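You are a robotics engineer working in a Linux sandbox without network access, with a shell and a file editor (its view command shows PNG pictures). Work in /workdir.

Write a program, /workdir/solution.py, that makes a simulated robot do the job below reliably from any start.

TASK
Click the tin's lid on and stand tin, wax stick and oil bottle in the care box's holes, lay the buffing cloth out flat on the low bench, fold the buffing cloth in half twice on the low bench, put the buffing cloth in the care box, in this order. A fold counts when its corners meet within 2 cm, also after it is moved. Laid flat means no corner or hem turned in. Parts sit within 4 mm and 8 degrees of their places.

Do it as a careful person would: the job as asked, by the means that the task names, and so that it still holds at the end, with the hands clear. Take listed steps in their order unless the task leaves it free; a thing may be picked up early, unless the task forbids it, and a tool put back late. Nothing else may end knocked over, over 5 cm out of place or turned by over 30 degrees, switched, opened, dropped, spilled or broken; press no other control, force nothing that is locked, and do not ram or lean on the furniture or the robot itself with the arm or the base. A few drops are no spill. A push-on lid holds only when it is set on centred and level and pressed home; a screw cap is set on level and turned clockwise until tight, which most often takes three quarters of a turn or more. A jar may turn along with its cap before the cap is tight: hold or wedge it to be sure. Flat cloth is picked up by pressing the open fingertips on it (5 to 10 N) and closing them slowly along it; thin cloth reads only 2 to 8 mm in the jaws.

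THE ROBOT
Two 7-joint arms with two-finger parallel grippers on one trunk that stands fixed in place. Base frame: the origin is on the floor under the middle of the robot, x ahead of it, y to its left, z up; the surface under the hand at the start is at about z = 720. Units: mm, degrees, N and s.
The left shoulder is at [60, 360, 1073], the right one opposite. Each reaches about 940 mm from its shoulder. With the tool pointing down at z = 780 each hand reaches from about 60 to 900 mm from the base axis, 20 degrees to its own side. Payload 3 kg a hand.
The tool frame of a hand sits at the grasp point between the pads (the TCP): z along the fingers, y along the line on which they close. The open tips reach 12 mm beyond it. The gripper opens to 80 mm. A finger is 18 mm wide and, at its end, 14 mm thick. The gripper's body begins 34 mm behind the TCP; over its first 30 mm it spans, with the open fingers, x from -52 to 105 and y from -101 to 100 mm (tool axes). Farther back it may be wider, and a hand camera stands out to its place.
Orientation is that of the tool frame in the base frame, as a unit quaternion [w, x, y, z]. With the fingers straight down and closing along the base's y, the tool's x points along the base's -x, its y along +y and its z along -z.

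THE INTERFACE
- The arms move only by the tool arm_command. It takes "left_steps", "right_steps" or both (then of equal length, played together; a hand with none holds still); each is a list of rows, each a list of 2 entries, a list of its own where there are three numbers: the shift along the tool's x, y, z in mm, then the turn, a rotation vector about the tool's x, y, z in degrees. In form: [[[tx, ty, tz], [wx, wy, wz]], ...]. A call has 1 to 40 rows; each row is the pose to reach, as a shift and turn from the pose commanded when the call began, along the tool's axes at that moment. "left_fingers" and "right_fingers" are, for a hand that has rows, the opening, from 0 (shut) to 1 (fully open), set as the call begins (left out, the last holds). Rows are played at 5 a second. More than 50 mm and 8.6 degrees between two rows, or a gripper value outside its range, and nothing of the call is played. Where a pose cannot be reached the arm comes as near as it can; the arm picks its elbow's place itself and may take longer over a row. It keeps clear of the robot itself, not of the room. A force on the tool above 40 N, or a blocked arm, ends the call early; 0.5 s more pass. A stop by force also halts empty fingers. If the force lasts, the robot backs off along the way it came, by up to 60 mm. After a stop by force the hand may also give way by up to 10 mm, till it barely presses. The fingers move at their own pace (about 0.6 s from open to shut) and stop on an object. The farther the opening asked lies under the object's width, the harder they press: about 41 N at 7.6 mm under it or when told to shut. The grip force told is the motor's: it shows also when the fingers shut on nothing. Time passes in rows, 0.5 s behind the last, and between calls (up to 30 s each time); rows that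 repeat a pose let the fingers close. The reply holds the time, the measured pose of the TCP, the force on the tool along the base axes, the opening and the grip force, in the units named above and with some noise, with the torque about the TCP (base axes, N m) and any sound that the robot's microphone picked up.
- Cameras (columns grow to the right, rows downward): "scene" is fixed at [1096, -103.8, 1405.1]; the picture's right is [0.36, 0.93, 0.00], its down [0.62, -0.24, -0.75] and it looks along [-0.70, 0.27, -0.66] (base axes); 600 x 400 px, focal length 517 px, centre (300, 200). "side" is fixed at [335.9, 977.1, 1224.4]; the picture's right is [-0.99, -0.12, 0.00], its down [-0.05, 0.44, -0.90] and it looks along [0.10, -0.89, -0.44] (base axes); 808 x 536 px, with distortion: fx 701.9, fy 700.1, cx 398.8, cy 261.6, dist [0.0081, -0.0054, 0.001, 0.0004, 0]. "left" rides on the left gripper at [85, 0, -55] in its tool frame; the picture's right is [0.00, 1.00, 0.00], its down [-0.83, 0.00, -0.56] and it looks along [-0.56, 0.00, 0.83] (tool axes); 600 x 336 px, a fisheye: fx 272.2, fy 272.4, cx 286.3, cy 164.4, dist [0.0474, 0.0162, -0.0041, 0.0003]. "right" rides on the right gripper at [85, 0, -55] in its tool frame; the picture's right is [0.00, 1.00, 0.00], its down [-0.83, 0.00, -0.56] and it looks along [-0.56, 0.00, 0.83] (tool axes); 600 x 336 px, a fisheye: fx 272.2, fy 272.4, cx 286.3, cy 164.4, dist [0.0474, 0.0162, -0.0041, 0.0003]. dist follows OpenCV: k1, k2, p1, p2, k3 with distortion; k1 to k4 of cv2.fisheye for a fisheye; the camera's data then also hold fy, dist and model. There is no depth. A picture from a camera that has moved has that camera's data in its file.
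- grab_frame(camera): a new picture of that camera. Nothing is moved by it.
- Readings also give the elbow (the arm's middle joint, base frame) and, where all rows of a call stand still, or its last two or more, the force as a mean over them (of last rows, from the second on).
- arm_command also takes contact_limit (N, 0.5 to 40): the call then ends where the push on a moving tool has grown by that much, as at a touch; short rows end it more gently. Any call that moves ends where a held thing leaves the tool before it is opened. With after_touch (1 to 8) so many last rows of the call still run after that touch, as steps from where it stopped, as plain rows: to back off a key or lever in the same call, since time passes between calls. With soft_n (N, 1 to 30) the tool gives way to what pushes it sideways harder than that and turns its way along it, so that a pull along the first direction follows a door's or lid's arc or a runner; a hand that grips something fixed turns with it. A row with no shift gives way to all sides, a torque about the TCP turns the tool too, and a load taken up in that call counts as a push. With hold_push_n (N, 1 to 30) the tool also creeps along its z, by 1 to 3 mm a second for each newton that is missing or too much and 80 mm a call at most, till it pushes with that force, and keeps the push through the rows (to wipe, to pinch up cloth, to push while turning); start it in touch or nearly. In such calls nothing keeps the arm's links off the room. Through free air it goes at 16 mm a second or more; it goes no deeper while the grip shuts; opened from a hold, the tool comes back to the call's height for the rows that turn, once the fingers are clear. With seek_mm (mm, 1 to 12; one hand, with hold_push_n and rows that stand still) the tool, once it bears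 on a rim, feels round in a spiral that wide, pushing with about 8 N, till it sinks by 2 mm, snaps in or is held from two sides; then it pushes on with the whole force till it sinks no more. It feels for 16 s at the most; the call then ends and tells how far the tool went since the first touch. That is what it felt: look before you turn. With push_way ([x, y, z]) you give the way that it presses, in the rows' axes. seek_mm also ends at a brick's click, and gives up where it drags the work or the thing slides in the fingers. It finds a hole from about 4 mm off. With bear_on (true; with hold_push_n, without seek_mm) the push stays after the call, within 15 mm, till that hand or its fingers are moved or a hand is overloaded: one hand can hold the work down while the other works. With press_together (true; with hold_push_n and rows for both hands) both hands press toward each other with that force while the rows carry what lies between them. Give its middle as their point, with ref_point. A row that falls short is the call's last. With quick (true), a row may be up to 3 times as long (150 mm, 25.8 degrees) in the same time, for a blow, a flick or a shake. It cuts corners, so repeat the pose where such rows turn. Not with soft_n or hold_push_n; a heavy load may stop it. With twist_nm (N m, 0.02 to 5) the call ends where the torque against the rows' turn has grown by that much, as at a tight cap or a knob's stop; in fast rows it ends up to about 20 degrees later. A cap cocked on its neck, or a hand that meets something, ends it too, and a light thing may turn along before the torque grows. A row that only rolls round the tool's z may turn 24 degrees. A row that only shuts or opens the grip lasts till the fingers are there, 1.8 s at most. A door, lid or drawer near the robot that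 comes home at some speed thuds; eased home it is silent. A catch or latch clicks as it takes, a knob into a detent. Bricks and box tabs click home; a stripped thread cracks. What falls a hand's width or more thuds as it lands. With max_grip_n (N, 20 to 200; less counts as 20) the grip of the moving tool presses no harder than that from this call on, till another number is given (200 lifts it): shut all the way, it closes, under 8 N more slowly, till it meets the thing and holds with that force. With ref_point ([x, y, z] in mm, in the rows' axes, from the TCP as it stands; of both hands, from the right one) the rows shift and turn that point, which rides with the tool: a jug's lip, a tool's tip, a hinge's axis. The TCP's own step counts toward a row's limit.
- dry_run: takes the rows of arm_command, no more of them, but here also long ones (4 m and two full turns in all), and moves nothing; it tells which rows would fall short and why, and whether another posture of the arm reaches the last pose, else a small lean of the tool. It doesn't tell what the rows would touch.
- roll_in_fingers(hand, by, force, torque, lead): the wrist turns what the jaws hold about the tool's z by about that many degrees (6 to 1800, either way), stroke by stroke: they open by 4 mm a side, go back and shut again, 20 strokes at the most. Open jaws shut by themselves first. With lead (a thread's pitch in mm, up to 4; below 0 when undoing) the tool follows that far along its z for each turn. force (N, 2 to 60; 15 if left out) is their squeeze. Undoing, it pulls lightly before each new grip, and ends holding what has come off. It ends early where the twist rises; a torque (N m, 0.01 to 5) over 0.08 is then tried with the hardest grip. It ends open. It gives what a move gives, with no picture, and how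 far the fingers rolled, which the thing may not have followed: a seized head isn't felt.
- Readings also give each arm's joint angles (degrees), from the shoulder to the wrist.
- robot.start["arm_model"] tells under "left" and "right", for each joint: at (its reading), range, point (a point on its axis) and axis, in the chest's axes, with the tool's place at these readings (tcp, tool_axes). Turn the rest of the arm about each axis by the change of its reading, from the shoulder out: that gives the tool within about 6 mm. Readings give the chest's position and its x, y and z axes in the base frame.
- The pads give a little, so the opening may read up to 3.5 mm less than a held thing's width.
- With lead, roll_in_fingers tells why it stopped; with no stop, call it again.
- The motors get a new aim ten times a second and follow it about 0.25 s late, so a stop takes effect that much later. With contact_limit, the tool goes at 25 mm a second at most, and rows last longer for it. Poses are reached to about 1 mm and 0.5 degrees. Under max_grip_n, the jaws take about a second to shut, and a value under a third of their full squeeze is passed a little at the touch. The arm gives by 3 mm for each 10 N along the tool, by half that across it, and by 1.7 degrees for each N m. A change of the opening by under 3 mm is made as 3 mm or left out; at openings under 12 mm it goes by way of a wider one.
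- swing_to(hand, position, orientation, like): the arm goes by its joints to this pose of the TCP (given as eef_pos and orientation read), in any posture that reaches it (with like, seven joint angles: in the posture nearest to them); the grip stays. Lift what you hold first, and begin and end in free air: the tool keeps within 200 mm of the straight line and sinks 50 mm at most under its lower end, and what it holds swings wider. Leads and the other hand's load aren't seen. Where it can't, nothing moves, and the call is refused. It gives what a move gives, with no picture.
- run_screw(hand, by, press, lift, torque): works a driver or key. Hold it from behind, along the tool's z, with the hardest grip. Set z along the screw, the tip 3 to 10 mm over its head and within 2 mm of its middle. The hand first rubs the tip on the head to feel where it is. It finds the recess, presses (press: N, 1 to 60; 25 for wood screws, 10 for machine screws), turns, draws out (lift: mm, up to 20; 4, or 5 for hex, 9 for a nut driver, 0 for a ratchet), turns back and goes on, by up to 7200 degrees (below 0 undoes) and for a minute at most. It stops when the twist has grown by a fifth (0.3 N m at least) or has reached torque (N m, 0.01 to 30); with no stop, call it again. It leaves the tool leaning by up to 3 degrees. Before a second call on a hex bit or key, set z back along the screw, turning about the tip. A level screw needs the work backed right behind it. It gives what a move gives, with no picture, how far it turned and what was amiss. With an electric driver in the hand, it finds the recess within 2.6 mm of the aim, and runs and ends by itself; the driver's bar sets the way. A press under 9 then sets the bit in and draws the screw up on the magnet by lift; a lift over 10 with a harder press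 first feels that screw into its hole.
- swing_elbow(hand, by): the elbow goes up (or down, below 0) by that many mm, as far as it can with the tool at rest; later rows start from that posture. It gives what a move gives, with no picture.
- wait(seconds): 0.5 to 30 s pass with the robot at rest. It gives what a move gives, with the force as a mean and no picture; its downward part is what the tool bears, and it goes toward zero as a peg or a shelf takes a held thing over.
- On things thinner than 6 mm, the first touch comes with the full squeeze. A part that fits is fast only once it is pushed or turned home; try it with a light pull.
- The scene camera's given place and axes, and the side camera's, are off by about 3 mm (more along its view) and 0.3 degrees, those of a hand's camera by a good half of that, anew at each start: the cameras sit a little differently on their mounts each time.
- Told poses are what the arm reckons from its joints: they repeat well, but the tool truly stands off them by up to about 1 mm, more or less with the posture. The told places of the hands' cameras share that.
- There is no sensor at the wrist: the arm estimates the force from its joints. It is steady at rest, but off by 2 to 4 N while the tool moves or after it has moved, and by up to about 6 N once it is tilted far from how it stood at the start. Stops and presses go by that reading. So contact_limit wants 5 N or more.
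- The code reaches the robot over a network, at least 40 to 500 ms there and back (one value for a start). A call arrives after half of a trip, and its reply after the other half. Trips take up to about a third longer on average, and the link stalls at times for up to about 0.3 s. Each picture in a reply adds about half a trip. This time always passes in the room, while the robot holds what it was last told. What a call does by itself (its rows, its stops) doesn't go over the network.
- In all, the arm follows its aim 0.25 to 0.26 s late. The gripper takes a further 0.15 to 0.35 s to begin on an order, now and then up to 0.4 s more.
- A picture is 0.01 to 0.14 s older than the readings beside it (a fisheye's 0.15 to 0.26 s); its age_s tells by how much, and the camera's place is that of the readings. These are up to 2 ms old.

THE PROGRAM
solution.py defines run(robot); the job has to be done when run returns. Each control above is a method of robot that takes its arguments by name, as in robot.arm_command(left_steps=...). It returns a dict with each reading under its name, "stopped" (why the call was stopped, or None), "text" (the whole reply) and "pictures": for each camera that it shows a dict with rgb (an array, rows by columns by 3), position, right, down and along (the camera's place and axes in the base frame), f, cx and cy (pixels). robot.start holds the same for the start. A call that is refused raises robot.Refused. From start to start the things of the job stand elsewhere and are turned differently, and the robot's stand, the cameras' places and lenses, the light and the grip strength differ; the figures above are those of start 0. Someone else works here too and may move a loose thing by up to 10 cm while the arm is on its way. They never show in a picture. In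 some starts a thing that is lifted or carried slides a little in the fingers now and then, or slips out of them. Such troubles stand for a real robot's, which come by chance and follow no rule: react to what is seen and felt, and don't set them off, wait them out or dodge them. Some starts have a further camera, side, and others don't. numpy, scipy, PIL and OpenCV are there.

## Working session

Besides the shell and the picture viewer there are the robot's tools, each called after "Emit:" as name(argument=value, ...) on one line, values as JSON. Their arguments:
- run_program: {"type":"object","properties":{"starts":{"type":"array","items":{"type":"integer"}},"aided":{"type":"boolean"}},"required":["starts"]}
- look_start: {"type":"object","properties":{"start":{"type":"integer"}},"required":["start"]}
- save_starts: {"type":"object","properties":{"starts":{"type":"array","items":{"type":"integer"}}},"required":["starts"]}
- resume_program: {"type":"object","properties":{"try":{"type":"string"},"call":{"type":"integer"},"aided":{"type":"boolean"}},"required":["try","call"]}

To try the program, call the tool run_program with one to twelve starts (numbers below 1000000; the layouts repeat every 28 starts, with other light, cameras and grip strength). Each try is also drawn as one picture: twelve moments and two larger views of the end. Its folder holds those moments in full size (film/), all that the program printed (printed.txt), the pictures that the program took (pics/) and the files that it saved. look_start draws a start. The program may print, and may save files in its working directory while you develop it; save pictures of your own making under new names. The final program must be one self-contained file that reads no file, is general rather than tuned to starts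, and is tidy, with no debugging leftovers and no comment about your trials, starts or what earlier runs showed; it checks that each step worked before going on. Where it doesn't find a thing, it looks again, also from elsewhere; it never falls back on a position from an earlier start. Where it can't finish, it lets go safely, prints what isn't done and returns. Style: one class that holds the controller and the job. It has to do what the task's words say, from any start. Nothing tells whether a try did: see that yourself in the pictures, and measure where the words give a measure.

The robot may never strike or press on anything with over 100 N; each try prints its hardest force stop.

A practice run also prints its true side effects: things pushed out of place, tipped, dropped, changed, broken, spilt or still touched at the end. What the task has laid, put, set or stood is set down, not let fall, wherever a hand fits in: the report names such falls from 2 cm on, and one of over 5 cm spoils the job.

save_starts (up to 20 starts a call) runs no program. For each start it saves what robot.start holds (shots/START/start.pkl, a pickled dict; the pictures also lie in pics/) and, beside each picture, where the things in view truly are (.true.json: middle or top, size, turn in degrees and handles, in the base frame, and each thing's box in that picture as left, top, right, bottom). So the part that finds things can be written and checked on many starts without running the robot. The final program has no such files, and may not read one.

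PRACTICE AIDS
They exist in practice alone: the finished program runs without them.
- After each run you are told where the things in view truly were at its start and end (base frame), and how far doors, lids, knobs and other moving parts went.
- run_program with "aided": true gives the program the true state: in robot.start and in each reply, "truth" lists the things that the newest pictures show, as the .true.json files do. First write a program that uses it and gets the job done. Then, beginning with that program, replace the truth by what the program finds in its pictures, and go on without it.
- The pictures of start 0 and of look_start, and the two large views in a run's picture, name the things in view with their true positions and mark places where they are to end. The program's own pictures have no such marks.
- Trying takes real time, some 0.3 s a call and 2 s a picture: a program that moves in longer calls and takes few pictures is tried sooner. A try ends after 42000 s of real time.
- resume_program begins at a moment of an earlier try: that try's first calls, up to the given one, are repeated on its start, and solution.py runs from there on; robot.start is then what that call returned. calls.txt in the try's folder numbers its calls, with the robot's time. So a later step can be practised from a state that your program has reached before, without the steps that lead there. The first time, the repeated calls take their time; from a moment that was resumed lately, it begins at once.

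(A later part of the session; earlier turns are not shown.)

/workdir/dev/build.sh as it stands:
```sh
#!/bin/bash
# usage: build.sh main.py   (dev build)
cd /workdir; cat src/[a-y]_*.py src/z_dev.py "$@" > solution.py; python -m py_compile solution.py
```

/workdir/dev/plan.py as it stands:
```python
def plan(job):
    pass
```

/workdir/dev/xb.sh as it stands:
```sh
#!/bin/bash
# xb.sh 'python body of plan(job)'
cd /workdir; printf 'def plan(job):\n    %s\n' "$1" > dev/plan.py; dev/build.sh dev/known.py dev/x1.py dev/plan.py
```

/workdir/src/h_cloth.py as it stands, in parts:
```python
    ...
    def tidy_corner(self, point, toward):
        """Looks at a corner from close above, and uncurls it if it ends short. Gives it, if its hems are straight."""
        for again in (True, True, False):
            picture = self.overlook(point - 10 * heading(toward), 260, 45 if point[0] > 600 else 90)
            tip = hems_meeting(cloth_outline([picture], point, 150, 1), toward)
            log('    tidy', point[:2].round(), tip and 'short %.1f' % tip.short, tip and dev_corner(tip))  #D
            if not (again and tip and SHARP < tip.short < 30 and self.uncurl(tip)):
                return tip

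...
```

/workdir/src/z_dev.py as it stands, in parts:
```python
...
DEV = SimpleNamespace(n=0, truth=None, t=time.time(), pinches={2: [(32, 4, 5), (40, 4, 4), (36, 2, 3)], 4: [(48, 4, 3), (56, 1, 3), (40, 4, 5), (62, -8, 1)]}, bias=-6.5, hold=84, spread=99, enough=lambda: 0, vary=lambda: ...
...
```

```bash
cd /workdir; cat src/e_sheet.py src/f_ctl.py; cat dev/c6.py; wc dev/x1.py dev/known.py; grep -n "^def \|^    def " dev/x1.py; tail -32 dev/x1.py | cut -c1-170
```

```text
def largest_patch(mask):
    """The pixels (column, row) round the largest patch of a mask."""
    mask = cv2.morphologyEx(mask.astype(np.uint8), cv2.MORPH_OPEN, np.ones((3, 3), np.uint8))
    contours = cv2.findContours(mask, cv2.RETR_EXTERNAL, cv2.CHAIN_APPROX_NONE)[0]
    contour = max(contours, key=cv2.contourArea, default=None)
    if contour is None or cv2.contourArea(contour) < 300:
        raise RuntimeError('the cloth is not to be seen')
    return contour[:, 0]


def cloth_outline(pictures, middle, reach, step, z=BENCH + 2):
    """The outline of the cloth on a level plane, within some reach of a point. Later pictures count for more."""
    plane = grid(middle[:2] - reach, middle[:2] + reach, z, step)
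    votes = sum(3 ** k * sample(evidence(picture, 'cloth'), project(picture, plane)) for k, picture in enumerate(pictures))
    columns, rows = largest_patch(votes > 0).T
    return plane[rows, columns]


def area(outline):
    return cv2.contourArea(outline[:, :2].astype(np.float32))


def corner(outline, toward):
    """The point of an outline that sticks out most toward an azimuth, and whether it is a clean right angle."""
    around = np.roll(outline, -np.argmax(outline @ heading(toward)), 0)
    tip, hems, offsets = around[0], [], []
    for side in (around, around[::-1]):
        distance = np.linalg.norm(side - tip, axis=1)
        points = side[np.argmax(distance > 10):np.argmax(distance > 55)]
        if len(points) < 5:
            return SimpleNamespace(point=tip, clean=False)
        hem = unit(points[-3:].mean(0) - points[:3].mean(0))
        hems.append(hem)
        offsets.append(abs(np.cross(points - tip, hem)[:, 2]).max())
    log('    corner', tip[:2].round(), 'angle %.0f' % np.degrees(np.arccos(hems[0] @ hems[1])), np.round(offsets, 1))  #D
    return SimpleNamespace(point=tip, clean=abs(hems[0] @ hems[1]) < 0.3 and max(offsets) < 7)


def hems_meeting(outline, toward):
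    """Where the hems of a corner would meet, the way out along its diagonal, and how far the cloth ends short of that."""
    around = np.roll(outline, -np.argmax(outline @ heading(toward)), 0)
    middles, hems = [], []
    for side in (around, around[::-1]):
        distance = np.linalg.norm(side - around[0], axis=1)
        points = side[np.argmax(distance > 45):np.argmax(distance > 110)]
        if len(points) < 10:
            return None
        middles.append(points.mean(0))
        hems.append(unit(points[:len(points) // 2].mean(0) - points[len(points) // 2:].mean(0)))
    if abs(hems[0] @ hems[1]) > 0.3:
        return None
    point, out = meeting(np.array(middles), np.array(hems))[0], unit(hems[0] + hems[1])
    return SimpleNamespace(point=point, out=out, short=((point - outline) @ out).min())


def corner_spread(outline, toward):
    """How far apart the corners of the plies lie; they make steps where the outline sticks out toward an azimuth."""
    tip = outline[np.argmax(outline @ heading(toward))]
    near = outline[np.linalg.norm(outline - tip, axis=1) < 45]
    first, last = (near[np.argmax(near @ heading(toward + side))] for side in (-31, 31))
    return np.linalg.norm(first - last)


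def quad(outline):
    """The four corners of a sheet (near right, near left, far left, far right), and how far its hems stray."""
    yaw = wrap(cv2.minAreaRect(outline[:, :2].astype(np.float32))[2], 90)
    corners = np.array([outline[np.argmax(outline @ heading(yaw + side))] for side in (225, 135, 45, 315)])
    polygon = corners[:, :2].astype(np.float32)
    return corners, max(abs(cv2.pointPolygonTest(polygon, (float(x), float(y)), True)) for x, y, _ in outline[::3])


def sides(corners):
    """Lengths of the near, left, far and right sides."""
    return np.linalg.norm(np.roll(corners, -1, 0) - corners, axis=1)


def taut(hang, travel):
    """The way down that keeps a hanging cloth taut, level at first and steep at last: height over the end, distance to it."""
    return [(t * (hang + 15), t * t * travel) for t in np.linspace(1, 0, 7)]


def lowest_sight(picture):
    """The line of sight to the lowest tip of the hanging cloth."""
    pixels = largest_patch(evidence(picture, 'cloth') > 0)
    matrix = np.array([[picture['f'], 0, picture['cx']], [0, picture['fy'], picture['cy']], [0, 0, 1]])
    flat = cv2.fisheye.undistortPoints(pixels[None].astype(float), matrix, np.array(picture['dist'], float))[0]
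    sights = flat @ np.array([picture['right'], picture['down']]) + picture['along']
    return unit(sights[np.argmin(sights[:, 2] / np.hypot(sights[:, 0], sights[:, 1]))])


def meeting(origins, sights):
    """The point nearest to some lines, and how far it is off them."""
    across = np.eye(3) - np.einsum('ij,ik->ijk', sights, sights)
    point = np.linalg.solve(across.sum(0), np.einsum('ijk,ik->j', across, origins))
    return point, np.linalg.norm(np.einsum('ijk,ik->ij', across, point - origins), axis=1).max()


class CareBoxJob:
    """The controller of both arms, and the job."""

    def __init__(self, robot):
        self.robot = robot
        self.reading = robot.start
        self.aim = {hand: self.pose(hand) for hand in SHOULDER}
        self.white = {hand: bench_tint(robot.start['pictures'][hand]) for hand in SHOULDER}
        self.camera_error = {hand: np.zeros(2) for hand in SHOULDER}
        self.box = None
        self.bench = None
        self.things = {}
        self.load = None
        self.sounds = ''
        self.lid_on = False

    # ---------------------------------------------------------------- arms and cameras

    @staticmethod
    def attempt(step, *arguments, **options):
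        """Does a step if it can; tells whether it could."""
        try:
            step(*arguments, **options)
        except RuntimeError as error:
            log('ERROR (attempt)', step.__name__, error)  #D
            return False
        return True

    def pose(self, hand):
        w, x, y, z = self.reading[hand + '_orientation']
        return np.array(self.reading[hand + '_eef_pos'], float), Rotation.from_quat([x, y, z, w]).as_matrix()

    def opening(self, hand):
        return self.reading[hand + '_opening']

    def rows(self, hand, path):
        position, axes = self.aim[hand]
        return [[((p - position) @ axes).tolist(), Rotation.from_matrix(axes.T @ a).as_rotvec(degrees=True).tolist()]
                for p, a in path]

    def play(self, paths, fingers=None, **options):
        """Plays a list of poses for each hand; tells whether a touch ended it. Any other stop is an error."""
        feeling = 'contact_limit' in options or 'hold_push_n' in options
        for first in range(0, len(next(iter(paths.values()))), 40):
            call = {hand + '_steps': self.rows(hand, path[first:first + 40]) for hand, path in paths.items()}
            call.update({hand + '_fingers': width / 80 for hand, width in (fingers or {}).items()})
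            self.reading = self.robot.arm_command(**call, **options)
            self.sounds += str(self.reading.get('heard') or '')
            stopped, short = self.reading['stopped'], any('out of reach' in key for key in self.reading)
            dev_call(self, paths, first, options)  #D
            for hand, path in paths.items():
                (position, axes), (goal, goal_axes) = self.pose(hand), path[first:first + 40][-1]
                if stopped or feeling or np.linalg.norm(position - goal) > 2:
                    self.aim[hand] = position, axes
                else:
                    self.aim[hand] = goal, goal_axes
            if stopped and 'left the tool' in stopped:
                self.load = None
            elif stopped and feeling:
                return True
            if stopped or short:
                raise RuntimeError(stopped or 'an arm fell short')
        return False

    def move(self, *legs, step=45, pace=8, rest=0, fingers=None, **options):
        """Goes straight through the legs, each of which gives a pose for one hand or both."""
        paths = {hand: [self.aim[hand]] for leg in legs for hand in leg}
        for leg in legs:
            ends = {hand: leg.get(hand, path[-1]) for hand, path in paths.items()}
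            count = max(rows_needed(hand, paths[hand][-1], end, step, pace) for hand, end in ends.items())
            for hand, end in ends.items():
                paths[hand] += between(hand, paths[hand][-1], end, count)
        return self.play({hand: path[1:] + path[-1:] * rest for hand, path in paths.items()}, fingers, **options)

    def stay(self, hands, rows, width=None, **options):
        fingers = None if width is None else {hand: width for hand in hands}
        return self.play({hand: [self.aim[hand]] * rows for hand in hands}, fingers, **options)

    def settle(self, hand, pose, **options):
        """Moves to a pose in free air and takes out what the arm misses it by."""
        self.move({hand: pose}, rest=2, **options)
        if np.linalg.norm(self.pose(hand)[0] - pose[0]) > 0.4:
            self.aim[hand] = self.pose(hand)
            self.move({hand: pose}, rest=1)

    def swing(self, hand, pose):
        """Goes through free air to a pose, and arrives with the elbow up."""
        reach = azimuth(pose[0][:2] - SHOULDER[hand])
        roll = twist(hand, *pose)[1] - 180 - reach
        sign = 1 if hand == 'right' else -1
        x, y, z, w = Rotation.from_matrix(pose[1]).as_quat().tolist()
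        try:
            self.reading = self.robot.swing_to(hand=hand, position=pose[0].tolist(), orientation=[w, x, y, z],
                                               like=[float(sign * reach), 20, 0, 110, 0, 60, float(-sign * roll)])
        except self.robot.Refused as refusal:
            raise RuntimeError(str(refusal)) from refusal
        dev_call(self, {hand: [pose]}, 0, {'swing': 1})  #D
        self.aim[hand] = self.pose(hand)
        if self.reading['stopped']:
            raise RuntimeError(self.reading['stopped'])

    def can_follow(self, hand, poses):
        if not all(at_ease(hand, pose) for pose in poses):
            return False
        path = [self.aim[hand]]
        for pose in poses:
            path += between(hand, path[-1], pose, min(rows_needed(hand, path[-1], pose, 200, 40), 39 // len(poses)))
        reply = self.robot.dry_run(**{hand + '_steps': self.rows(hand, path[1:])})
        dev_dry(self, hand, poses, reply)  #D
        return not any('fall short' in key for key in reply)

    def picture(self, hand):
        reply = self.robot.grab_frame(camera=hand)
        picture = dict(reply['pictures'][hand])
        across, down = self.camera_error[hand]
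        picture['position'] = picture['position'] + across * picture['right'] + down * picture['down']
        dev_picture(self, hand, picture, reply)  #D
        load = self.load if self.load and self.load.hand == hand else None
        return prepare(picture, self.white[hand], self.pose(hand), self.opening(hand), load)

    @staticmethod
    def viewpoint(target, distance, side=180, slant=0):
        """The pose from which a hand's camera looks at a point from above, or by a slant from its own side."""
        axes = tool(side, 34 - slant)
        return target - axes @ (distance * CAMERA_ALONG + CAMERA_AT), axes

    def look(self, hand, pose):
        self.move({hand: pose}, rest=2, fingers=None if self.load else {hand: 80})
        return self.picture(hand)

    def overlook(self, target, distance, side=90, hand='left'):
        """A picture of a point from as nearly above as the arm allows."""
        poses = [self.viewpoint(target, distance, side, slant) for slant in range(0, 60, 5)]
        picture = self.look(hand, next((pose for pose in poses if extension(hand, pose) < 680), poses[-1]))
        self.raise_elbows([hand])
        return picture

    def rise(self, hand, z):
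        position, axes = self.aim[hand]
        if position[2] < z - 1:
            away = position[:2] - SHOULDER[hand]
            clear = SHOULDER[hand] + unit(away) * np.clip(np.linalg.norm(away), 400, 720)
            self.move({hand: (at(position, min(z, max(position[2], 830))), axes)}, {hand: (at(clear, z), axes)})

    def park(self, hand):
        place = at(SHOULDER[hand] + (440, 0), 1100)
        if np.linalg.norm(self.aim[hand][0] - place) > 10:
            if not self.attempt(self.rise, hand, 950) and self.aim[hand][0][2] < 880:
                self.attempt(self.move, {hand: raised(self.aim[hand], 890 - self.aim[hand][0][2])})
            self.swing(hand, (place, tool(180)))

    def unwind(self, hand):
        """Brings an arm whose elbow has wandered back into a plain posture."""
        joints = self.reading[hand + '_joint angles']
        if max(abs(joints[2]), abs(joints[4])) > 25:
            self.rise(hand, 950)
            position, axes = self.aim[hand]
            away = SHOULDER[hand] + 540 * unit(position[:2] - SHOULDER[hand])
            self.swing(hand, (at(away, 1000), tool(150 if hand == 'left' else 260)))

    def raise_elbows(self, hands=tuple(SHOULDER)):
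        """Lifts an elbow that has wandered sideways, with the tool at rest."""
        for hand in hands:
            joints = self.reading[hand + '_joint angles']
            if abs(joints[1]) > 12 and abs(joints[2]) > 30:
                try:
                    self.reading = self.robot.swing_elbow(hand=hand, by=200)
                except self.robot.Refused:
                    continue
                dev_call(self, {hand: [self.aim[hand]]}, 0, {'elbow': 1})  #D
                self.aim[hand] = self.pose(hand)

def run(robot):
    import os, re, random
    m = re.search(r'start(\d+)', os.getcwd()); v = int(m.group(1)) if m else int(os.environ.get('V', 0))
    k = STARTS.index(v) if v in STARTS else v
    DEV.k = k - 5; DEV.spread = 36; DEV.j = k * 5
    def vary():
        DEV.k += 5; j = DEV.k
        DEV.w2 = (52, 58)[j % 2]; DEV.slow = j // 2 % 2; DEV.path1 = ('taut', 'steep')[(j // 4 + j) % 2]; DEV.leave1 = ('flat', 'sweep')[j % 3 == 2]
        DEV.leave2 = ('sweep', 'none', 'flat')[j % 3]
        log('  == variant', {k: x for k, x in vars(DEV).items() if k in ('w2', 'slow', 'path1', 'leave1', 'leave2')})
    def spine():
        DEV.j += 1; j = DEV.j
        DEV.w3, DEV.drift = ((36, 0), (30, 1), (28, 0), (40, 1))[j % 4]
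        was = DEV.leave2
        DEV.leave2 = ('sweep', 'none', 'flat')[j % 3]; DEV.leave3 = ('flat', 'none')[j % 3 == 1]
        log('  == spine after', was, 'w3', DEV.w3, 'drift', DEV.drift, 'leave', DEV.leave2, DEV.leave3)
    def practise(corners):
        for _ in range(int(os.environ.get('REPS', 3))):
            enough(); spine()
            corners = job.lay_quartered(*job.take_spine(corners))
        spine(); log('  == to box')
        return corners
    def enough():
        if time.time() - DEV.t > LIMIT: raise TimeoutError('time')
    DEV.enough, DEV.vary, DEV.practise = enough, vary, practise
    job = CareBoxJob(robot)
    try:
        job.take_stock()
        if not os.environ.get('NORIGID'):
            job.persist(job.close_tin)
            for name in HOLES: job.persist(job.stow, name)
    except Exception as e:
        log('FATAL', traceback.format_exc()[-500:])
        job.load = None; job.attempt(job.recover)
    DEV.cloth = 1
    try:
        for _ in range(int(os.environ.get('ROUNDS', 9))):
            job.pack_cloth(); log('  == boxed')
            job.park('right')
    except TimeoutError:
        log('FATAL time')
    except Exception as e:
        log('FATAL', traceback.format_exc()[-600:])
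    job.free_hands()
STARTS = [196, 198, 200, 202, 204, 205, 207, 209, 213, 216, 218, 222]
LIMIT = 8400
  488  4528 34320 dev/x1.py
   16  1105 11893 dev/known.py
  504  5633 46213 total
2:def snap(job, note, hands=('left',)):
5:def xpinch(job, poses, width, push, drift=None, slack=0):
16:def held(job):
19:def sweep(job, way, h):
23:def xlay(job, hang, h, steep=1.06):
31:def xsee(job, end, span):
37:def spread():
40:def fold2(job, W=80, N=8, along=2, left=17, right=9, slack=0, steep=1.06):
50:def spine(job, corners, W=48, N=8, nose=-4, drift=1, roll=0, left=17, right=9, steep=1.06, how='sweep'):
65:def run(robot):
69:def fixed(job, cam):
72:def umbrella(job, W=48, N=8, inset=9):
83:    def view(az, dist=260):
90:def take_end(job, corners, W, face, N=8, drift=0, roll=0, left=17, right=9, layers=2):
99:def first_view(job):
102:def cfold(job, W=48, face=6, N=8, drift=0, roll=0, left=17, right=9, back=28, how='press', xe=370):
116:    def leg(above, before): return {h: job.reaching(h, at(ends[h] + (back + before, offs[h], 0), BENCH + 22 + above), 90 if h == 'left' else 270, 18 * (h == 'right')) for h in SHOULDER}
125:def where(job, note, cam='left'):
128:def touchdowns(job, paths, W=48, face=6):
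138:def dfold(job, W=48, face=6, N=8, drift=0, roll=0, left=17, right=9, short=50, z=24, drag=0, opening=70, sweep=0):
152:    def leg(above, before): return {h: job.reaching(h, at(ends[h] + (-short - before, offs[h], 0), BENCH + z + above), 90 if h == 'left' else 270, 18 * (h == 'right')) for h in SHOULDER}
161:def efold(job, W=34, face=-4, N=8, roll=4, left=19, right=18, short=35, z=26, far=540, opening=44, sweep=50, drift=1, apex=(160, 139), low=22):
173:    def leg(before, above): return job.line(at(end + (-before, offs['left'] - span, 0), BENCH + 12 + above), span)
184:def obox(job, corners, W=44, face=-4, N=8, roll=6, left=20, right=18, z=24, opening=44, how='lift', xe=62):
211:def gfold(job, W=34, face=-4, N=8, roll=4, left=19, right=18, short=35, z=26, far=540, opening=44, irons=(), dy=0, hands=('left', 'right'), tilt=0):
227:    def leg(before, above, lean=0):
243:def pinches(job, cases, inset=75):
256:def filmed(job, poses, width, plies):
264:def cycles(job, n):
268:def packet_view(job):
271:def KK(): return np.array(true('cloth')['own_corners'], float)
272:def tp(job, variants, land=None):
298:def land1(job, goal, way, W):
301:def centre(job, variants):
314:def land2(job, goal, way, W):
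318:def land3(job, goal, way, W):
319:    def go(*legs, **k): job.move(*(job.leading(job.in_box(x, -40, z), way, 0) for x, z in legs), **k)
327:def lead(tips, way, pitch, side):
330:def flipbox(job, corners, hold=87, W=48, roll=3, N=10, path=DOWN, lean=0, xe=64, flip=True):
357:def ideal(k):
360:def closeups(job, k, views=((0, 34), (-70, 58), (70, 58)), note=''):
369:def spread_out(job, k, start=50, roll=3, N=10, width=80, stride=16, skew=0):
377:def cpose(job, k, inside, closing, z=BENCH + 14, roll=0):
382:def c_spread(job, k, inside=16, closing=90, width=44, N=12):
386:def c_drag(job, k, inside=14, far=25, N=15, closing=90):
394:def c_twist(job, k, inside=16, by=80, N=15):
399:def c_pinch(job, k, inside=24, closing=0, width=40, N=8, up=10, out=0):
404:def trials(job, k, steps):
409:def c_push(job, k, inside=14, far=25, N=15, closing=90):
414:def c_iron(job, k, **v): spread_out(job, k, **v)
415:def trials(job, k, steps, views=((180, 45),)):
420:def c_profile(job, k, inside=70, back=25):
426:def c_draw(job, k, far=35, N=15):
431:def trials(job, k, steps, views=((180, 45),), stop=False):
436:def diag(k): K = KK(); return round(np.linalg.norm(K[k] - K[k - 2]))
437:def hang_by(job, k):
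443:def tipview(job, k, note):
448:def strip(job, k, above=40, gap=3, down=60, step=8):
454:def hold_tip(job, k, z, above=40):
458:def drop_tip(job):
460:def roll_tip(job, by):
462:    def pose(t): R = turn((0, 1, 0), t); return h + R @ (p - h) - 6 * UP, R @ a
465:def uncurl(job, k, hover=4, inward=110, high=75, pitch=50, W=44, at_=17):
477:def uncurl(job, k, hover=4, inward=110, high=60, pitch=30, W=44, at_=14, drop=40, back=14, lean=0):
    job.stay(['right'], 3, 4); job.move({'right': (at(grip, z), axes)}, step=8); job.stay(['right'], 3, 0); snap(job, 'clamped', ('right',))
def drop_tip(job):
    p, a = job.aim['right']; job.stay(['right'], 2, 80); job.move({'right': (p - 100 * heading(90), a)})
def roll_tip(job, by):
    p, a = job.aim['right']; h = p + 9 * UP
    def pose(t): R = turn((0, 1, 0), t); return h + R @ (p - h) - 6 * UP, R @ a
    job.attempt(job.play, {'right': [pose(t) for t in np.linspace(0, by, 12)] + [pose(by)] * 3}); snap(job, 'rolled', ('right',))
    job.play({'right': [pose(t) for t in np.linspace(by, 0, 12)]})
def uncurl(job, k, hover=4, inward=110, high=75, pitch=50, W=44, at_=17):
    job.picture('left'); K = KK(); toward = azimuth(K[k] - K[k - 2])
    tip = hems_meeting(cloth_outline([job.overlook(at(K[k] - 35 * heading(toward), BENCH + 2), 230, 135)], K[k], 150, 1), toward)
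    log('  == tip', tip.point.round(), tip.out.round(2), 'short %.0f' % tip.short, K[k])
    u = tip.out; hinge = at(tip.point - at_ * u, BENCH); side = wrist_middle('left', hinge)
    side += wrap(azimuth(u) + 90 - side, 180)
    job.move(job.leading(hinge + 50 * UP, u, 0, side), job.leading(hinge + hover * UP, u, 0, side), step=20, rest=1, fingers={'left': W}); snap(job, 'astride')
    job.stay(['left'], 3, 0); snap(job, 'shut')
    job.move(job.leading(hinge + 50 * UP - 20 * u, u, 0, side), job.leading(hinge + high * UP - inward * u, u, pitch, side), step=20, rest=1); snap(job, 'bent')
    job.move(job.leading(hinge + 55 * UP - 25 * u, u, 0, side), job.leading(hinge + 10 * UP + 2 * u, u, 0, side), step=15, rest=1); snap(job, 'back')
    job.let_go(['left'], 40)
    closeups(job, k, ((180, 45), (90, 60)), 'after')
def uncurl(job, k, hover=4, inward=110, high=60, pitch=30, W=44, at_=14, drop=40, back=14, lean=0):
    job.picture('left'); K = KK(); toward = azimuth(K[k] - K[k - 2])
    tip = hems_meeting(cloth_outline([job.overlook(at(K[k] - 35 * heading(toward), BENCH + 2), 230, 135)], K[k], 150, 1), toward)
    log('  == tip', tip.point.round(), tip.out.round(2), 'short %.0f' % tip.short, K[k])
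    u = tip.out; hinge = at(tip.point - at_ * u, BENCH); side = wrist_middle('left', hinge)
    side += wrap(azimuth(u) + 90 - side, 180)
    job.move(job.leading(hinge + 50 * UP, u, 0, side), job.leading(hinge + hover * UP, u, 0, side), step=20, rest=1, fingers={'left': W})
    job.stay(['left'], 3, 0); log('  == shut', job.opening('left'))
    job.move(job.leading(hinge + 50 * UP - 20 * u, u, 0, side), job.leading(hinge + high * UP - inward * u, u, pitch, side), step=20, rest=1); snap(job, 'bent')
    job.move(job.leading(hinge + 60 * UP - 35 * u, u, lean, side), job.leading(hinge + drop * UP - back * u, u, lean, side), step=15, rest=1); snap(job, 'back')
    job.stay(['left'], 3, 70); snap(job, 'open'); job.move(job.lifted(['left'], 50))
    closeups(job, k, ((90, 60),), 'after'); log('  == off', (KK()[k] - tip.point).round())
```

```bash
cd /workdir; sed -n 1,4p dev/x1.py; sed -n 65,68p dev/x1.py; cut -c1-400 dev/known.py | tail -14; cat src/c_geom.py src/c_geom2.py; cat dev/state.py
```

```text
def snap(job, note, hands=('left',)):
    for hand in hands: job.picture(hand)
    log('  == %s' % note, [job.opening(h) for h in SHOULDER], dev_rel(), '#%d' % DEV.n)
def run(robot):
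    job, s = resumed(robot)
    try: plan(job)
    except Exception: log('FATAL', traceback.format_exc()[-500:])
def resumed(robot):
    import os, re
    s = int(re.search(r'start(\d+)', os.getcwd()).group(1)); k = KNOWN[s]
    job = CareBoxJob.__new__(CareBoxJob)
    job.robot, job.reading = robot, robot.start
    if 'left_eef_pos' not in robot.start: job.reading = robot.wait(seconds=0.5)
    job.aim = {h: job.pose(h) for h in SHOULDER}
    job.white = {h: np.array(k['white'].get(h, k['white']['left']), np.float32) for h in SHOULDER}
    job.camera_error = {'left': np.array(k['cam']), 'right': np.zeros(2)}
    job.box = SimpleNamespace(middle=np.array(k['box']), axes=turn(UP, k['yaw'])); job.bench = at(job.box.middle, BENCH)
    job.things = {n: SimpleNamespace(middle=job.seat(n), axes=job.box.axes) for n in HOLES}
    job.load, job.sounds, job.lid_on = None, '', True
    DEV.cloth = 1
    return job, s


def unit(v):
    return np.asarray(v, float) / np.linalg.norm(v)


def turn(axis, degrees):
    return Rotation.from_rotvec(unit(axis) * degrees, degrees=True).as_matrix()


def heading(degrees):
    return np.array([np.cos(np.radians(degrees)), np.sin(np.radians(degrees)), 0.0])


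def azimuth(v):
    return np.degrees(np.arctan2(v[1], v[0]))


def wrap(degrees, period=360):
    return (degrees + period / 2) % period - period / 2


def angle_between(a, b):
    return np.degrees(Rotation.from_matrix(a.T @ b).magnitude())


def at(xy, z):
    return np.array([xy[0], xy[1], z], float)


def tool(camera_side, lean=0.0, toward=None):
    """Fingers down with the camera toward an azimuth; the tips then lean toward another (default: the same)."""
    down = np.column_stack([heading(camera_side), heading(camera_side - 90), -UP])
    return turn(heading((camera_side if toward is None else toward) - 90), lean) @ down


def project(picture, points):
    """Pixels (column, row) of points in a hand camera's fisheye picture."""
    axes = np.array([picture['right'], picture['down'], picture['along']], np.float32)
    c = (points - picture['position']).astype(np.float32) @ axes.T
    r = np.hypot(c[..., 0], c[..., 1]) + 1e-6
    t = np.arctan2(r, c[..., 2])
    k1, k2, k3, k4 = (float(k) for k in picture['dist'])
    t2 = t * t
    s = t * (1 + t2 * (k1 + t2 * (k2 + t2 * (k3 + t2 * k4)))) / r
    return np.stack([picture['cx'] + picture['f'] * c[..., 0] * s, picture['cy'] + picture['fy'] * c[..., 1] * s], -1)


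def sample(image, pixels):
    return cv2.remap(image, pixels.astype(np.float32), None, cv2.INTER_LINEAR)


def grid(low, high, z, step):
    """Points of a level plane; rows run along x and columns along y."""
    x, y = np.meshgrid(np.arange(low[0], high[0], step), np.arange(low[1], high[1], step), indexing='ij')
    return np.stack([x, y, np.full(x.shape, float(z))], -1)


def twist(hand, position, axes):
    """Splits a tool's turn into its lean (a rotation vector) and its camera's azimuth, unwound as the wrist needs."""
    normal = np.cross(-UP, axes[:, 2])
    lean = normal / max(np.linalg.norm(normal), 1e-9) * np.degrees(np.arccos(np.clip(-axes[2, 2], -1, 1)))
    side = azimuth(Rotation.from_rotvec(-lean, degrees=True).apply(axes[:, 0]))
    middle = wrist_middle(hand, position)
    return lean, middle + wrap(side - middle)


def wrist_middle(hand, position):
    """The camera's azimuth with the last joint in the middle of its range."""
    return azimuth(position[:2] - SHOULDER[hand]) + (135 if hand == 'left' else 225)


def extension(hand, pose):
    """How far the wrist stands from the shoulder; the arm works well from about 230 to 710 mm."""
    back = pose[0] - 207 * pose[1][:, 2] - at(SHOULDER[hand], 1073)
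    along = back @ pose[1][:, 2]
    return np.hypot(along, np.linalg.norm(back - along * pose[1][:, 2]) - 88)


def at_ease(hand, pose):
    return 230 < extension(hand, pose) < 712 and abs(twist(hand, *pose)[1] - wrist_middle(hand, pose[0])) < 150


def rows_needed(hand, start, end, step, pace):
    (lean0, side0), (lean1, side1) = twist(hand, *start), twist(hand, *end)
    degrees = np.linalg.norm(lean1 - lean0) + abs(side1 - side0)
    return max(1, int(np.ceil(max(np.linalg.norm(end[0] - start[0]) / step, degrees / pace))))


def between(hand, start, end, count):
    (lean0, side0), (lean1, side1) = twist(hand, *start), twist(hand, *end)
    return [(start[0] + t * (end[0] - start[0]),
             Rotation.from_rotvec(lean0 + t * (lean1 - lean0), degrees=True).as_matrix()
             @ tool(side0 + t * (side1 - side0))) for t in np.arange(1, count + 1) / count]


def raised(pose, by):
    return pose[0] + by * UP, pose[1]


def hand_gap(pose, opening, points):
    """The least distance between some points and the hand, which is taken as a few boxes."""
    half = opening / 2
    boxes = np.array([[(-23, 0, -100), (23, 101, -34)], [(-52, 0, -84), (-22, 17, -44)],
                      [(72, 0, -85), (112, 22, -47)], [(-55, 0, -280), (55, 55, -100)],
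                      [(-9, half, -12), (9, half + 14, 12)], [(-11, half, -34), (11, half + 27, -12)]])
    local = (points - pose[0]) @ pose[1]
    local[:, 1] = abs(local[:, 1])
    beyond = np.maximum(np.maximum(boxes[:, :1] - local, local - boxes[:, 1:]), 0)
    return np.linalg.norm(beyond, axis=2).min()
"""Writes dev/known.py: what the program knew in earlier tries, for resumed experiments."""
import re,sys,glob,pickle,numpy as np
K={}
for d in sorted(glob.glob('/workdir/runs/*_start*')):
    if int(d.split('/')[-1][:3])<11: continue
    try: L=open(d+'/log.txt').read()
    except OSError: continue
    b=re.findall(r'^box \[(.*?)\] (\S+) camera \[(.*?)\]',L,re.M)
    if not b: continue
    white={}
    for f in sorted(glob.glob(d+'/p*.pkl')):
        x=pickle.load(open(f,'rb')); h='left' if np.linalg.norm(np.array(x['pic']['position'])-x['last']['left_eef_pos'])<115 else 'right'
        white[h]=np.round(x['white'],4).tolist()
        if len(white)==2: break
    K[int(d.split('start')[1])]=dict(box=[float(v) for v in b[-1][0].split()],yaw=float(b[-1][1]),cam=np.sum([[float(v) for v in e[2].split()] for e in b],0).round(2).tolist(),white=white)
open('/workdir/dev/known.py','w').write('\nKNOWN = '+repr(K)+'''
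def resumed(robot):
    import os, re
    s = int(re.search(r'start(\\d+)', os.getcwd()).group(1)); k = KNOWN[s]
    job = CareBoxJob.__new__(CareBoxJob)
    job.robot, job.reading = robot, robot.start
    if 'left_eef_pos' not in robot.start: job.reading = robot.wait(seconds=0.5)
    job.aim = {h: job.pose(h) for h in SHOULDER}
    job.white = {h: np.array(k['white'].get(h, k['white']['left']), np.float32) for h in SHOULDER}
    job.camera_error = {'left': np.array(k['cam']), 'right': np.zeros(2)}
    job.box = SimpleNamespace(middle=np.array(k['box']), axes=turn(UP, k['yaw'])); job.bench = at(job.box.middle, BENCH)
    job.things = {n: SimpleNamespace(middle=job.seat(n), axes=job.box.axes) for n in HOLES}
    job.load, job.sounds, job.lid_on = None, '', True
    DEV.cloth = 1
    return job, s
''')
print(list(K))
```

```bash
cd /workdir; cat src/g_rigid.py
```

```text
    # ---------------------------------------------------------------- finding the box and the things

    def in_box(self, x, y, z):
        return self.box.middle + self.box.axes @ (x, y, z)

    def seat(self, name):
        return self.in_box(*HOLES[name][:2], FLOOR + height(name) / 2)

    def in_hole(self, name, pose):
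        return name in HOLES and tilt(pose) < 1 and np.linalg.norm(pose.middle - self.seat(name)) < 5

    def find_box(self):
        """Finds the box, and how far the left camera sits off its told place; tells whether the box has been moved."""
        self.park('right')
        old = self.box
        stowed = [name for name, pose in self.things.items() if self.in_hole(name, pose)]
        targets = [(540, 60), (540, -120), (560, 240), (660, 60), (440, 0)]
        for target in [None, old.middle + (30, 80, 0), *targets] if old else targets:
            box = old if target is None else spot_box(self.overlook(at(target, INSERT), 440, 180))
            if not box:
                continue
            over = box.middle + box.axes @ (5, 116, INSERT + 150 + (60 if self.load else 0))
            box, error, contrast = fit_box([self.look('left', (over, tool(side))) for side in (235, 145, 55)], box)
            log('box', box.middle.round(1), round(azimuth(box.axes[:, 0]), 1), 'camera', error.round(1), 'contrast %.2f' % contrast)  #D
            if contrast > 0.5:
                self.box = box
                self.bench = at(box.middle, BENCH) if old is None else self.bench
                self.camera_error['left'] += error
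                self.things.update({name: SimpleNamespace(middle=self.seat(name), axes=box.axes) for name in stowed})
                return old is None or np.linalg.norm(box.middle - old.middle) > 5
        raise RuntimeError('the care box was not found')

    def box_in_place(self, picture):
        box, _, contrast = fit_box([picture], self.box)
        shift = box.middle + 116 * box.axes[:, 1] - self.in_box(0, 116, 0)
        log('    box check', shift.round(1), 'contrast %.2f' % contrast)  #D
        return contrast > 0.3 and np.linalg.norm(shift) < 5

    def survey(self, names, around=None):
        """Looks for things from three sides: all over the board and the bench, or close round a point."""
        self.rise('left', 880)
        self.unwind('left')
        if around is None:
            views = [(self.in_box(-20, 200, BOARD), 320, 90, 30), (self.in_box(0, 200, BOARD), 320, 180, 30),
                     (self.in_box(50, 150, BOARD), 430, 180, 0)]
        else:
            views = [(around, 260, 80, 15), (around, 260, 190, 15), (around, 280, 135, -10),
                     (around, 300, 180, 35), (around, 300, 120, 35)]
        poses = [pose for pose in (self.viewpoint(*view) for view in views) if at_ease('left', pose)][:3]
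        pictures = [self.look('left', pose) for pose in poses if self.can_follow('left', [pose])][::-1]
        for name in names:
            self.things.pop(name, None)
        for name in sorted(names, key=list(PROFILES).index):
            pose = search(name, pictures, self.box, self.things) if len(pictures) > 1 else None
            dev_thing(self, name, pose, 'survey')  #D
            if pose and pose.match > {'lid': 0.5, 'bottle': 0.03}.get(name, 0.08):
                self.things[name] = pose

    def find(self, name):
        """Makes sure that a thing's place is known; unless it stands upright, it is looked at from close by."""
        for around in (None, self.in_box(-60, 330, BOARD), self.in_box(200, 200, BOARD), self.in_box(0, 0, BOARD)):
            if name not in self.things:
                self.survey([name], around)
        if name in self.things and tilt(self.things[name]) > 1:
            self.survey([name], self.things[name].middle)
        if name not in self.things:
            raise RuntimeError(f'the {name} was not found')
        return self.things[name]

    def confirm(self, name, picture):
        """Refits a thing in a close picture, and tells how far it moved; forgets it if it is no longer there."""
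        old = self.things.pop(name)
        middle, spread = old.middle, np.array([4, 4, 0, 0, 0, 8])
        if tilt(old) < 1:
            middle = at(middle, terrain(self.box, outside(name, old)).max() + height(name) / 2)
        above = RIM - 4 if self.in_hole(name, old) else 0
        pose = climb(matcher(name, [picture], 4, self.things, above=above), middle, old.axes, spread)
        pose = climb(matcher(name, [picture], 1.5, self.things, above=above), pose.middle, pose.axes, spread / 4, 8, 30)
        dev_thing(self, name, pose, 'confirm')  #D
        if pose.match < (0.6 if name == 'lid' else 0.15):
            raise RuntimeError(f'the {name} is no longer in its place')
        self.things[name] = pose
        return np.linalg.norm(pose.middle - old.middle)

    def obstacles(self, name, pose, ground):
        """Points of what stands round a pose, but for the named thing and the ground that it rests on."""
        points = grid(pose[0] - 250, pose[0] + 250, 0, 3).reshape(-1, 3)
        points[:, 2] = terrain(self.box, points)
        level = points[:, 2] <= ground + 1
        points[level & (np.linalg.norm(points[:, :2] - pose[0][:2], axis=1) < 75), 2] -= 10
        keep = ~level | (np.arange(len(points)) % 7 == 0)
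        return np.vstack([points[keep]] + [outside(other, p) for other, p in self.things.items() if other != name])

    def choose(self, hand, name, poses, width, ground, before=(), enough=8):
        """Of some poses, the first that is clear enough of all else and in reach; failing that, the clearest."""
        gaps = [min(hand_gap(pose, width, self.obstacles(name, pose, ground)), enough) for pose in poses]
        order = [k for k in np.argsort(np.negative(gaps), kind='stable') if gaps[k] > 0.5 and at_ease(hand, poses[k])]
        for k in order[:10]:
            if self.can_follow(hand, [*before, raised(poses[k], 100), poses[k]]):
                log('   chose', k, 'gap %.1f' % gaps[k], 'side %.0f' % twist(hand, *poses[k])[1])  #D
                return poses[k]
        return None

    # ---------------------------------------------------------------- picking and placing

    def grip_poses(self, name, lean=0):
        """Ways to take a thing: from above if it stands, else across it with the hand leaning toward its top."""
        thing = self.things[name]
        axis = thing.axes[:, 2]
        if tilt(thing) < 1:
            point = thing.middle + (GRIP_HEIGHT[name] - height(name) / 2) * UP
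            sides = np.arange(45, 300, 15.0) if name != 'stick' else azimuth(thing.axes[:, 0]) + np.arange(0, 360, 90)
            return [(point, tool(side)) for side in sorted(sides, key=lambda side: abs(wrap(side - 165)))]
        lowest = outside(name, thing)[:, 2].min() + 14.5 + 9 * np.sin(np.radians(lean))
        highest = height(name) - 12 if squat(name) else min(height(name) - 18, 54)
        points = [thing.middle + axis * (up - height(name) / 2) for up in (highest, highest - 14, 16)]
        return [(at(point, max(point[2], lowest)), tool(azimuth(axis) + flip, lean, azimuth(-axis)))
                for point in points[:1 if squat(name) else 3] for flip in (0, 180)]

    def ground_under(self, name):
        return terrain(self.box, outside(name, self.things[name])).min()

    def pick(self, hand, name, grip):
        """Takes a thing by the given pose, which follows the thing if a last look shows it a little elsewhere."""
        width = 2 * radius(name)
        self.rise(hand, 865)
        hover = raised(grip, max(outside(name, self.things[name])[:, 2].max() + 45 - grip[0][2], 60))
        self.move({hand: (at(grip[0], max(hover[0][2], 865)), grip[1])}, {hand: hover}, rest=2, fingers={hand: 80})
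        old = self.things[name]
        if self.confirm(name, self.picture(hand)) > 12:
            raise RuntimeError(f'the {name} has been moved')
        thing = self.things[name]
        spin = thing.axes @ old.axes.T if name == 'stick' or tilt(thing) > 1 else np.eye(3)
        grip = thing.middle + spin @ (grip[0] - old.middle), spin @ grip[1]
        self.settle(hand, raised(grip, 32), fingers={hand: min(width + 18, 80)})
        if self.move({hand: grip}, step=8, contact_limit=8):
            self.things.pop(name)
            raise RuntimeError(f'the fingers met something on the way to the {name}')
        self.stay([hand], 3, 0)
        del self.things[name]
        if abs(self.opening(hand) - width + 1) > 5:
            raise RuntimeError(f'the {name} is not in the fingers')
        position, axes = self.pose(hand)
        middle = (thing.middle - position) @ axes * (1, 0, 1)
        self.load = SimpleNamespace(name=name, hand=hand, middle=middle, axes=axes.T @ thing.axes)

    def holding_at(self, middle, axes):
        """The hand's pose, turned as given, that puts the middle of its load at a point."""
        return middle - axes @ self.load.middle, axes

    def carry(self, pose, over=0):
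        """Carries the load to a pose, clear of what stands on the way."""
        hand, name = self.load.hand, self.load.name
        start = self.aim[hand]
        way = np.linspace(start[0], pose[0], 20)
        tops = [outside(other, thing)[:, 2].max() for other, thing in self.things.items()
                if np.linalg.norm(way[:, :2] - thing.middle[:2], axis=1).min() < 85]
        z = max(max([RIM, *tops]) + 14 + GRIP_HEIGHT[name], 820, start[0][2] + over)
        self.move({hand: (at(start[0], z), start[1])}, {hand: (at(pose[0], max(z, pose[0][2])), pose[1])},
                  {hand: pose}, step=30, rest=2)

    def release(self, spare=20):
        hand, self.load = self.load.hand, None
        self.stay([hand], 2, min(self.opening(hand) + spare, 80))
        position, axes = self.aim[hand]
        self.move({hand: (position - 35 * axes[:, 2], axes)}, step=12)

    def set_down(self, pose):
        """Sets the load down at a pose, by touch, and lets go."""
        hand, name = self.load.hand, self.load.name
        self.carry(raised(pose, 15))
        self.move({hand: raised(pose, -12)}, step=4, contact_limit=6)
        position, axes = self.pose(hand)
        self.things[name] = SimpleNamespace(middle=position + axes @ self.load.middle, axes=axes @ self.load.axes)
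        self.release()

    def free_spots(self, name):
        """Places on the bench in front of the board that the left hand reaches with ease."""
        spots = [self.in_box(x, y, BENCH) for x in (215, 245, 275) for y in (150, 200, 100, 50, 0, -50)]
        spots = [spot for spot in spots if np.linalg.norm(spot[:2] - SHOULDER['left']) < 775
                 and all(np.linalg.norm(spot[:2] - p.middle[:2]) > 90 for o, p in self.things.items() if o != name)]
        return sorted(spots, key=lambda spot: np.linalg.norm(spot[:2] - SHOULDER['left']) > 730)

    def resting_poses(self, name, grip, lean, sides):
        """Poses of a hand with this grip that rest the thing on a free spot, leaning as given toward each side."""
        thing = self.things[name]
        axis = thing.axes[:, 2]
        spin = azimuth(axis) if tilt(thing) > 1 else azimuth(grip[1][:, 0])
        tip = turn(heading(spin + 90), lean - tilt(thing))
        lowest = ((outside(name, thing) - grip[0]) @ tip.T)[:, 2].min()
        poses = []
        for spot in self.free_spots(name):
            for side in sides:
                change = turn(UP, side - spin) @ tip
                poses.append((at(spot + change @ (grip[0] - thing.middle), BENCH - lowest), change @ grip[1]))
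        return poses

    def stand_up(self, name, make_room=True):
        """Moves a thing to a free spot: upright if a hand can manage that, else lying so that it can next time.
        If no hand gets at it, its neighbour is moved instead."""
        slope, width, ground = tilt(self.things[name]), 2 * radius(name) + 18, self.ground_under(name)
        rock = 22 if squat(name) else 0
        if slope < 50:
            ways = [(hand, min(slope, lean), 0, range(55, 415, 45)) for hand in SHOULDER for lean in (30, 15, 0)]
        else:
            ways = [('left', 24, rock, (55, 40, 70)), ('left', 0, 90, (55,)), ('right', 0, 90, (55, 145, 190))]
        self.unwind('left')
        for hand, lean, end_lean, sides in ways:
            if hand == 'right':
                self.park('left')
            for option in self.grip_poses(name, lean)[:1 if end_lean < 90 < 2 * slope else 6]:
                grip = self.choose(hand, name, [option], width, ground, enough=3)
                rest = grip and self.choose(hand, name, self.resting_poses(name, grip, end_lean, sides), width, BENCH,
                                            [raised(grip, 100)])
                if rest:
                    self.pick(hand, name, grip)
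                    self.set_down(rest)
                    if hand == 'right':
                        self.park(hand)
                    return self.survey([name], self.things[name].middle)
        for other, pose in self.things.items():
            if make_room and not self.in_hole(other, pose) and 0 < np.linalg.norm(pose.middle - self.things[name].middle) < 130:
                return self.stand_up(other, False)
        self.things.pop(name)
        raise RuntimeError(f'no hand can get at the {name}')

    def standing(self, name, firmly=False):
        """Has a thing stand upright in the left hand's reach, and if asked wholly on one level, as it must to be pressed on."""
        for _ in range(5):
            thing = self.find(name)
            ring = thing.middle + (radius(name) - 2) * np.array([heading(a) for a in range(0, 360, 20)])
            handy = at_ease('left', (at(thing.middle, 880), tool(180)))
            if tilt(thing) < 1 and handy and not (firmly and np.ptp(terrain(self.box, ring)) > 0):
                return
            self.stand_up(name)
        raise RuntimeError(f'the {name} does not stand')

    def take(self, name):
        self.unwind('left')
        grip = self.choose('left', name, self.grip_poses(name), 2 * radius(name) + 18, self.ground_under(name))
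        if grip is None:
            self.things.pop(name)
            raise RuntimeError(f'the left hand cannot get at the {name}')
        self.pick('left', name, grip)

    def put_aside(self):
        """Sets the load down on a free spot, turned as it is."""
        hand, name = self.load.hand, self.load.name
        axes = self.aim[hand][1]
        lowest = outside(name, SimpleNamespace(middle=0, axes=axes @ self.load.axes))[:, 2].min()
        poses = [self.holding_at(at(spot, BENCH - lowest), axes) for spot in self.free_spots(name)]
        pose = self.choose(hand, name, poses, 2 * radius(name) + 18, BENCH)
        if pose is None:
            raise RuntimeError(f'there is no free spot for the {name}')
        self.set_down(pose)

    # ---------------------------------------------------------------- lid, tin, wax stick and bottle

    def over_tin(self, axes):
        """The hand's pose, turned as given, with the lid in it home on the tin."""
        rise = height('tin') - height('open tin') / 2 - height('lid') / 2
        return self.holding_at(self.things['open tin'].middle + rise * UP, axes)

    def press_lid(self, home):
        """Sets the lid on, feels for the rim if it sits high, and presses; tells whether it clicked."""
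        self.settle('left', raised(home, 16))
        self.sounds = ''
        self.move({'left': raised(home, -6)}, step=3, contact_limit=6)
        log('   lid touch', (self.pose('left')[0] - home[0]).round(1))  #D
        touch = self.pose('left')[0][2]
        if touch > home[0][2] + 4:
            self.stay(['left'], 3, hold_push_n=10, seek_mm=4)
            log('   lid seek', (self.pose('left')[0] - home[0]).round(1))  #D
        if 'snap' not in self.sounds and self.pose('left')[0][2] < max(home[0][2] + 6.5, touch - 4):
            self.stay(['left'], 8, hold_push_n=30)
            if 'snap' not in self.sounds:
                self.move({'left': raised(self.aim['left'], -16)}, step=1, contact_limit=40)
        log('   lid pressed', (self.pose('left')[0] - home[0]).round(1), self.sounds)  #D
        return 'snap' in self.sounds

    def close_tin(self):
        """Clicks the lid on, and is left holding the shut tin by it."""
        self.standing('open tin', firmly=True)
        self.standing('lid')
        self.take('lid')
        side = azimuth(self.aim['left'][1][:, 0])
        sides = sorted(np.arange(45, 300, 15.0), key=lambda s: abs(wrap(s - side)))
        home = self.choose('left', 'open tin', [self.over_tin(tool(s)) for s in sides], 70, BOARD)
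        if home is None:
            raise RuntimeError('the lid cannot be brought over the tin')
        for shift in (0, 2.5, -2.5):
            self.carry(raised(home, 70))
            if self.confirm('open tin', self.picture('left')) > 12:
                raise RuntimeError('the tin has been moved')
            home = self.over_tin(home[1])
            if self.press_lid((home[0] + shift * home[1][:, 0], home[1])):
                position, axes = self.pose('left')
                self.load.name, self.lid_on = 'tin', True
                self.load.middle = (self.things.pop('open tin').middle + 2 * UP - position) @ axes * (1, 0, 1)
                self.load.middle[2] = GRIP_HEIGHT['tin'] - height('tin') / 2
                return self.move({'left': raised(self.aim['left'], 30)})
        raise RuntimeError('the lid did not click')

    def over_hole(self, name):
        """The hand's pose with its load in the hole."""
        axes = self.aim['left'][1]
        if name == 'stick':
            spins = wrap(azimuth(self.box.axes[:, 0]) - azimuth((axes @ self.load.axes)[:, 0]) + np.arange(0, 360, 90))
        else:
            spins = np.arange(-180, 180, 6.0)
        poses = [self.holding_at(self.seat(name), turn(UP, spin) @ axes) for spin in sorted(spins, key=abs)]
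        home = self.choose('left', name, poses, self.opening('left') + 7, FLOOR, enough=3)
        if home is None:
            raise RuntimeError(f'the {name} cannot be brought over its hole')
        return home

    def stow(self, name):
        """Stands a thing in its hole."""
        if not self.load:
            if self.in_hole(name, self.find(name)):
                return
            self.standing(name)
            self.take(name)
        home, depth = self.over_hole(name), INSERT - FLOOR
        self.carry(raised(home, depth + 30))
        if not self.box_in_place(self.picture('left')):
            self.rise('left', 950)
            self.take_stock()
            home = self.over_hole(name)
            self.carry(raised(home, depth + 30))
        self.settle('left', raised(home, depth + 6))
        self.move({'left': raised(home, -6)}, step=3, contact_limit=6)
        log('   insert', name, (self.pose('left')[0] - home[0]).round(1))  #D
        if self.pose('left')[0][2] > home[0][2] + 5:
            self.stay(['left'], 3, hold_push_n=8, seek_mm=4)
            log('   seek', name, (self.pose('left')[0] - home[0]).round(1))  #D
        if self.pose('left')[0][2] > home[0][2] + 10:
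            raise RuntimeError(f'the {name} did not go into its hole')
        self.things[name] = SimpleNamespace(middle=self.seat(name), axes=self.box.axes)
        self.release(7)
        self.move({'left': raised(home, 70)}, rest=2, fingers={'left': 80})
        self.confirm(name, self.picture('left'))
        if not self.in_hole(name, self.things[name]):
            del self.things[name]
            raise RuntimeError(f'the {name} does not stand in its hole')
```

```bash
cd /workdir; sed -i 's/260, 45 if point\[0\] > 600 else 90)/260, 45 if point[0] > 600 else 135 if point[0] < 400 and point[1] > 200 else 90)/' src/h_cloth.py; cat dev/t_reach.py; cat dev/fake3.py | head -50
```

```text
import sys; sys.path.insert(0,'/workdir')
import solution as S, numpy as np
for p in [(770,110),(770,470),(410,110),(410,470),(330,330),(330,680),(690,330),(690,680),(440,450)]:
    r=[]
    for side in (45,90,135):
        ps=[S.CareBoxJob.viewpoint(S.at(p,722),260,side,s) for s in range(0,60,5)]
        k=next((i for i,q in enumerate(ps) if S.extension('left',q)<680),11); r.append((side,5*k,round(S.extension('left',ps[k])),bool(S.at_ease('left',ps[k]))))
    print(p,r)
import sys,os; sys.path[:0]=['/workdir','/workdir/dev']
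import numpy as np, cv2, inspect
import fake2; from fake2 import S, NS
def poly(P):
    P=np.array([S.at(p,722) for p in P]); return np.vstack([np.linspace(a,b,int(np.linalg.norm(b-a)/2),endpoint=False) for a,b in zip(P,np.roll(P,-1,0))])
def install(f):
    bx,by=f.box.middle[:2]; f.cl=poly([(bx-70,by+400),(bx-90,by+520),(bx+50,by+560),(bx+90,by+380)])
    S.cloth_outline=lambda p,m,*a,**k:f.cl
    J=S.CareBoxJob
    if not hasattr(J,'o'): J.o={k:getattr(J,k) for k in ('let_go','picture','smooth','leave')}
    def let_go(job,hands,*a_,**k):
        who=inspect.stack()[1].function; who=inspect.stack()[2].function if who=='lay_doubled' else who
        l,r=job.aim['left'][0][:2],job.aim['right'][0][:2]; X=np.array([1.,0]); Y=np.array([0,1.])
        if who=='take_next_corner': u=S.unit(l-r); f.cl=poly([r,l,r+240*u+240*np.array([u[1],-u[0]])])
        if who=='lay_outward': x=max(r[0]-165,bx-75); f.cl=poly([(x,r[1]-10),(x,r[1]+335),(x+240,r[1]+335),(x+240,r[1]-10)])
        if who=="lay_inward": a=r-(10,14); f.cl=poly([a,a+350*Y,a+320*X+350*Y,a+320*X])
        if who=='put_in_box': a=r-(20,10); f.cl=poly([a,a+175*Y,a+175*X+175*Y,a+175*X])
        if os.environ.get('VERB'): print('  ',who,(r-(bx,by)).round(),(l-(bx,by)).round())
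        return J.o['let_go'](job,hands,*a_,**k)
    J.let_go=let_go
    def leave(job,way,*rest):
        r=job.aim['right'][0][:2]; X=np.array([1.,0]); Y=np.array([0,1.])
        if way==270: a=r-(14,20); f.cl=poly([a,a+175*Y,a+175*Y+350*X,a+350*X])
        else: a=r-(20,10); f.cl=poly([a,a+175*Y,a+175*X+175*Y,a+175*X])
        J.o['leave'](job,way,*rest)
    J.leave=leave
    def smooth(job,c):
        J.o['smooth'](job,c); a=job.aim['right'][0][:2]-(14,13); X=np.array([1.,0]); Y=np.array([0,1.]); f.cl=poly([a,a+350*Y,a+350*X+350*Y,a+350*X])
        if os.environ.get('VERB'): print('   smooth',(a-(bx,by)).round())
    J.smooth=smooth
    def picture(job,hand):
        p,a=job.pose(hand); return {'position':p+a@S.CAMERA_AT}
    J.picture=picture
    S.lowest_sight=lambda p:S.unit(f.c['left'][0]+(30,-20,-410)-p['position'])
if __name__=='__main__':
    os.chdir(os.environ.get('T','/workdir/dev/tmp'))
    for n in map(int,sys.argv[1:]):
        open('log.txt','w').close(); f=fake2.Fake(n); install(f); S.run(f); os.rename('log.txt',f'log{n}.txt')
        print(n,f.box.middle,'t %.0f'%f.t,{k:(o.middle-f.box.middle).round().astype(int).tolist() for k,o in f.obj.items()},'dry fails',open(f'log{n}.txt').read().count('FAIL'))
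        os.system(f'grep -B1 -A0 ERROR log{n}.txt | cut -c1-200|head -8; grep -A12 FATAL log{n}.txt|head -14')
```

```bash
cd /workdir; cat >> dev/x1.py <<'E'
def limit(s):
    def enough():
        if time.time() - DEV.t > s: raise TimeoutError('time')
    DEV.enough = enough
E
dev/xb.sh 'limit(1800); job.lay_again(job.see_cloth(), ["out"]); job.withdraw_right(); job.pack_cloth()'
```

```text
(no output)
```

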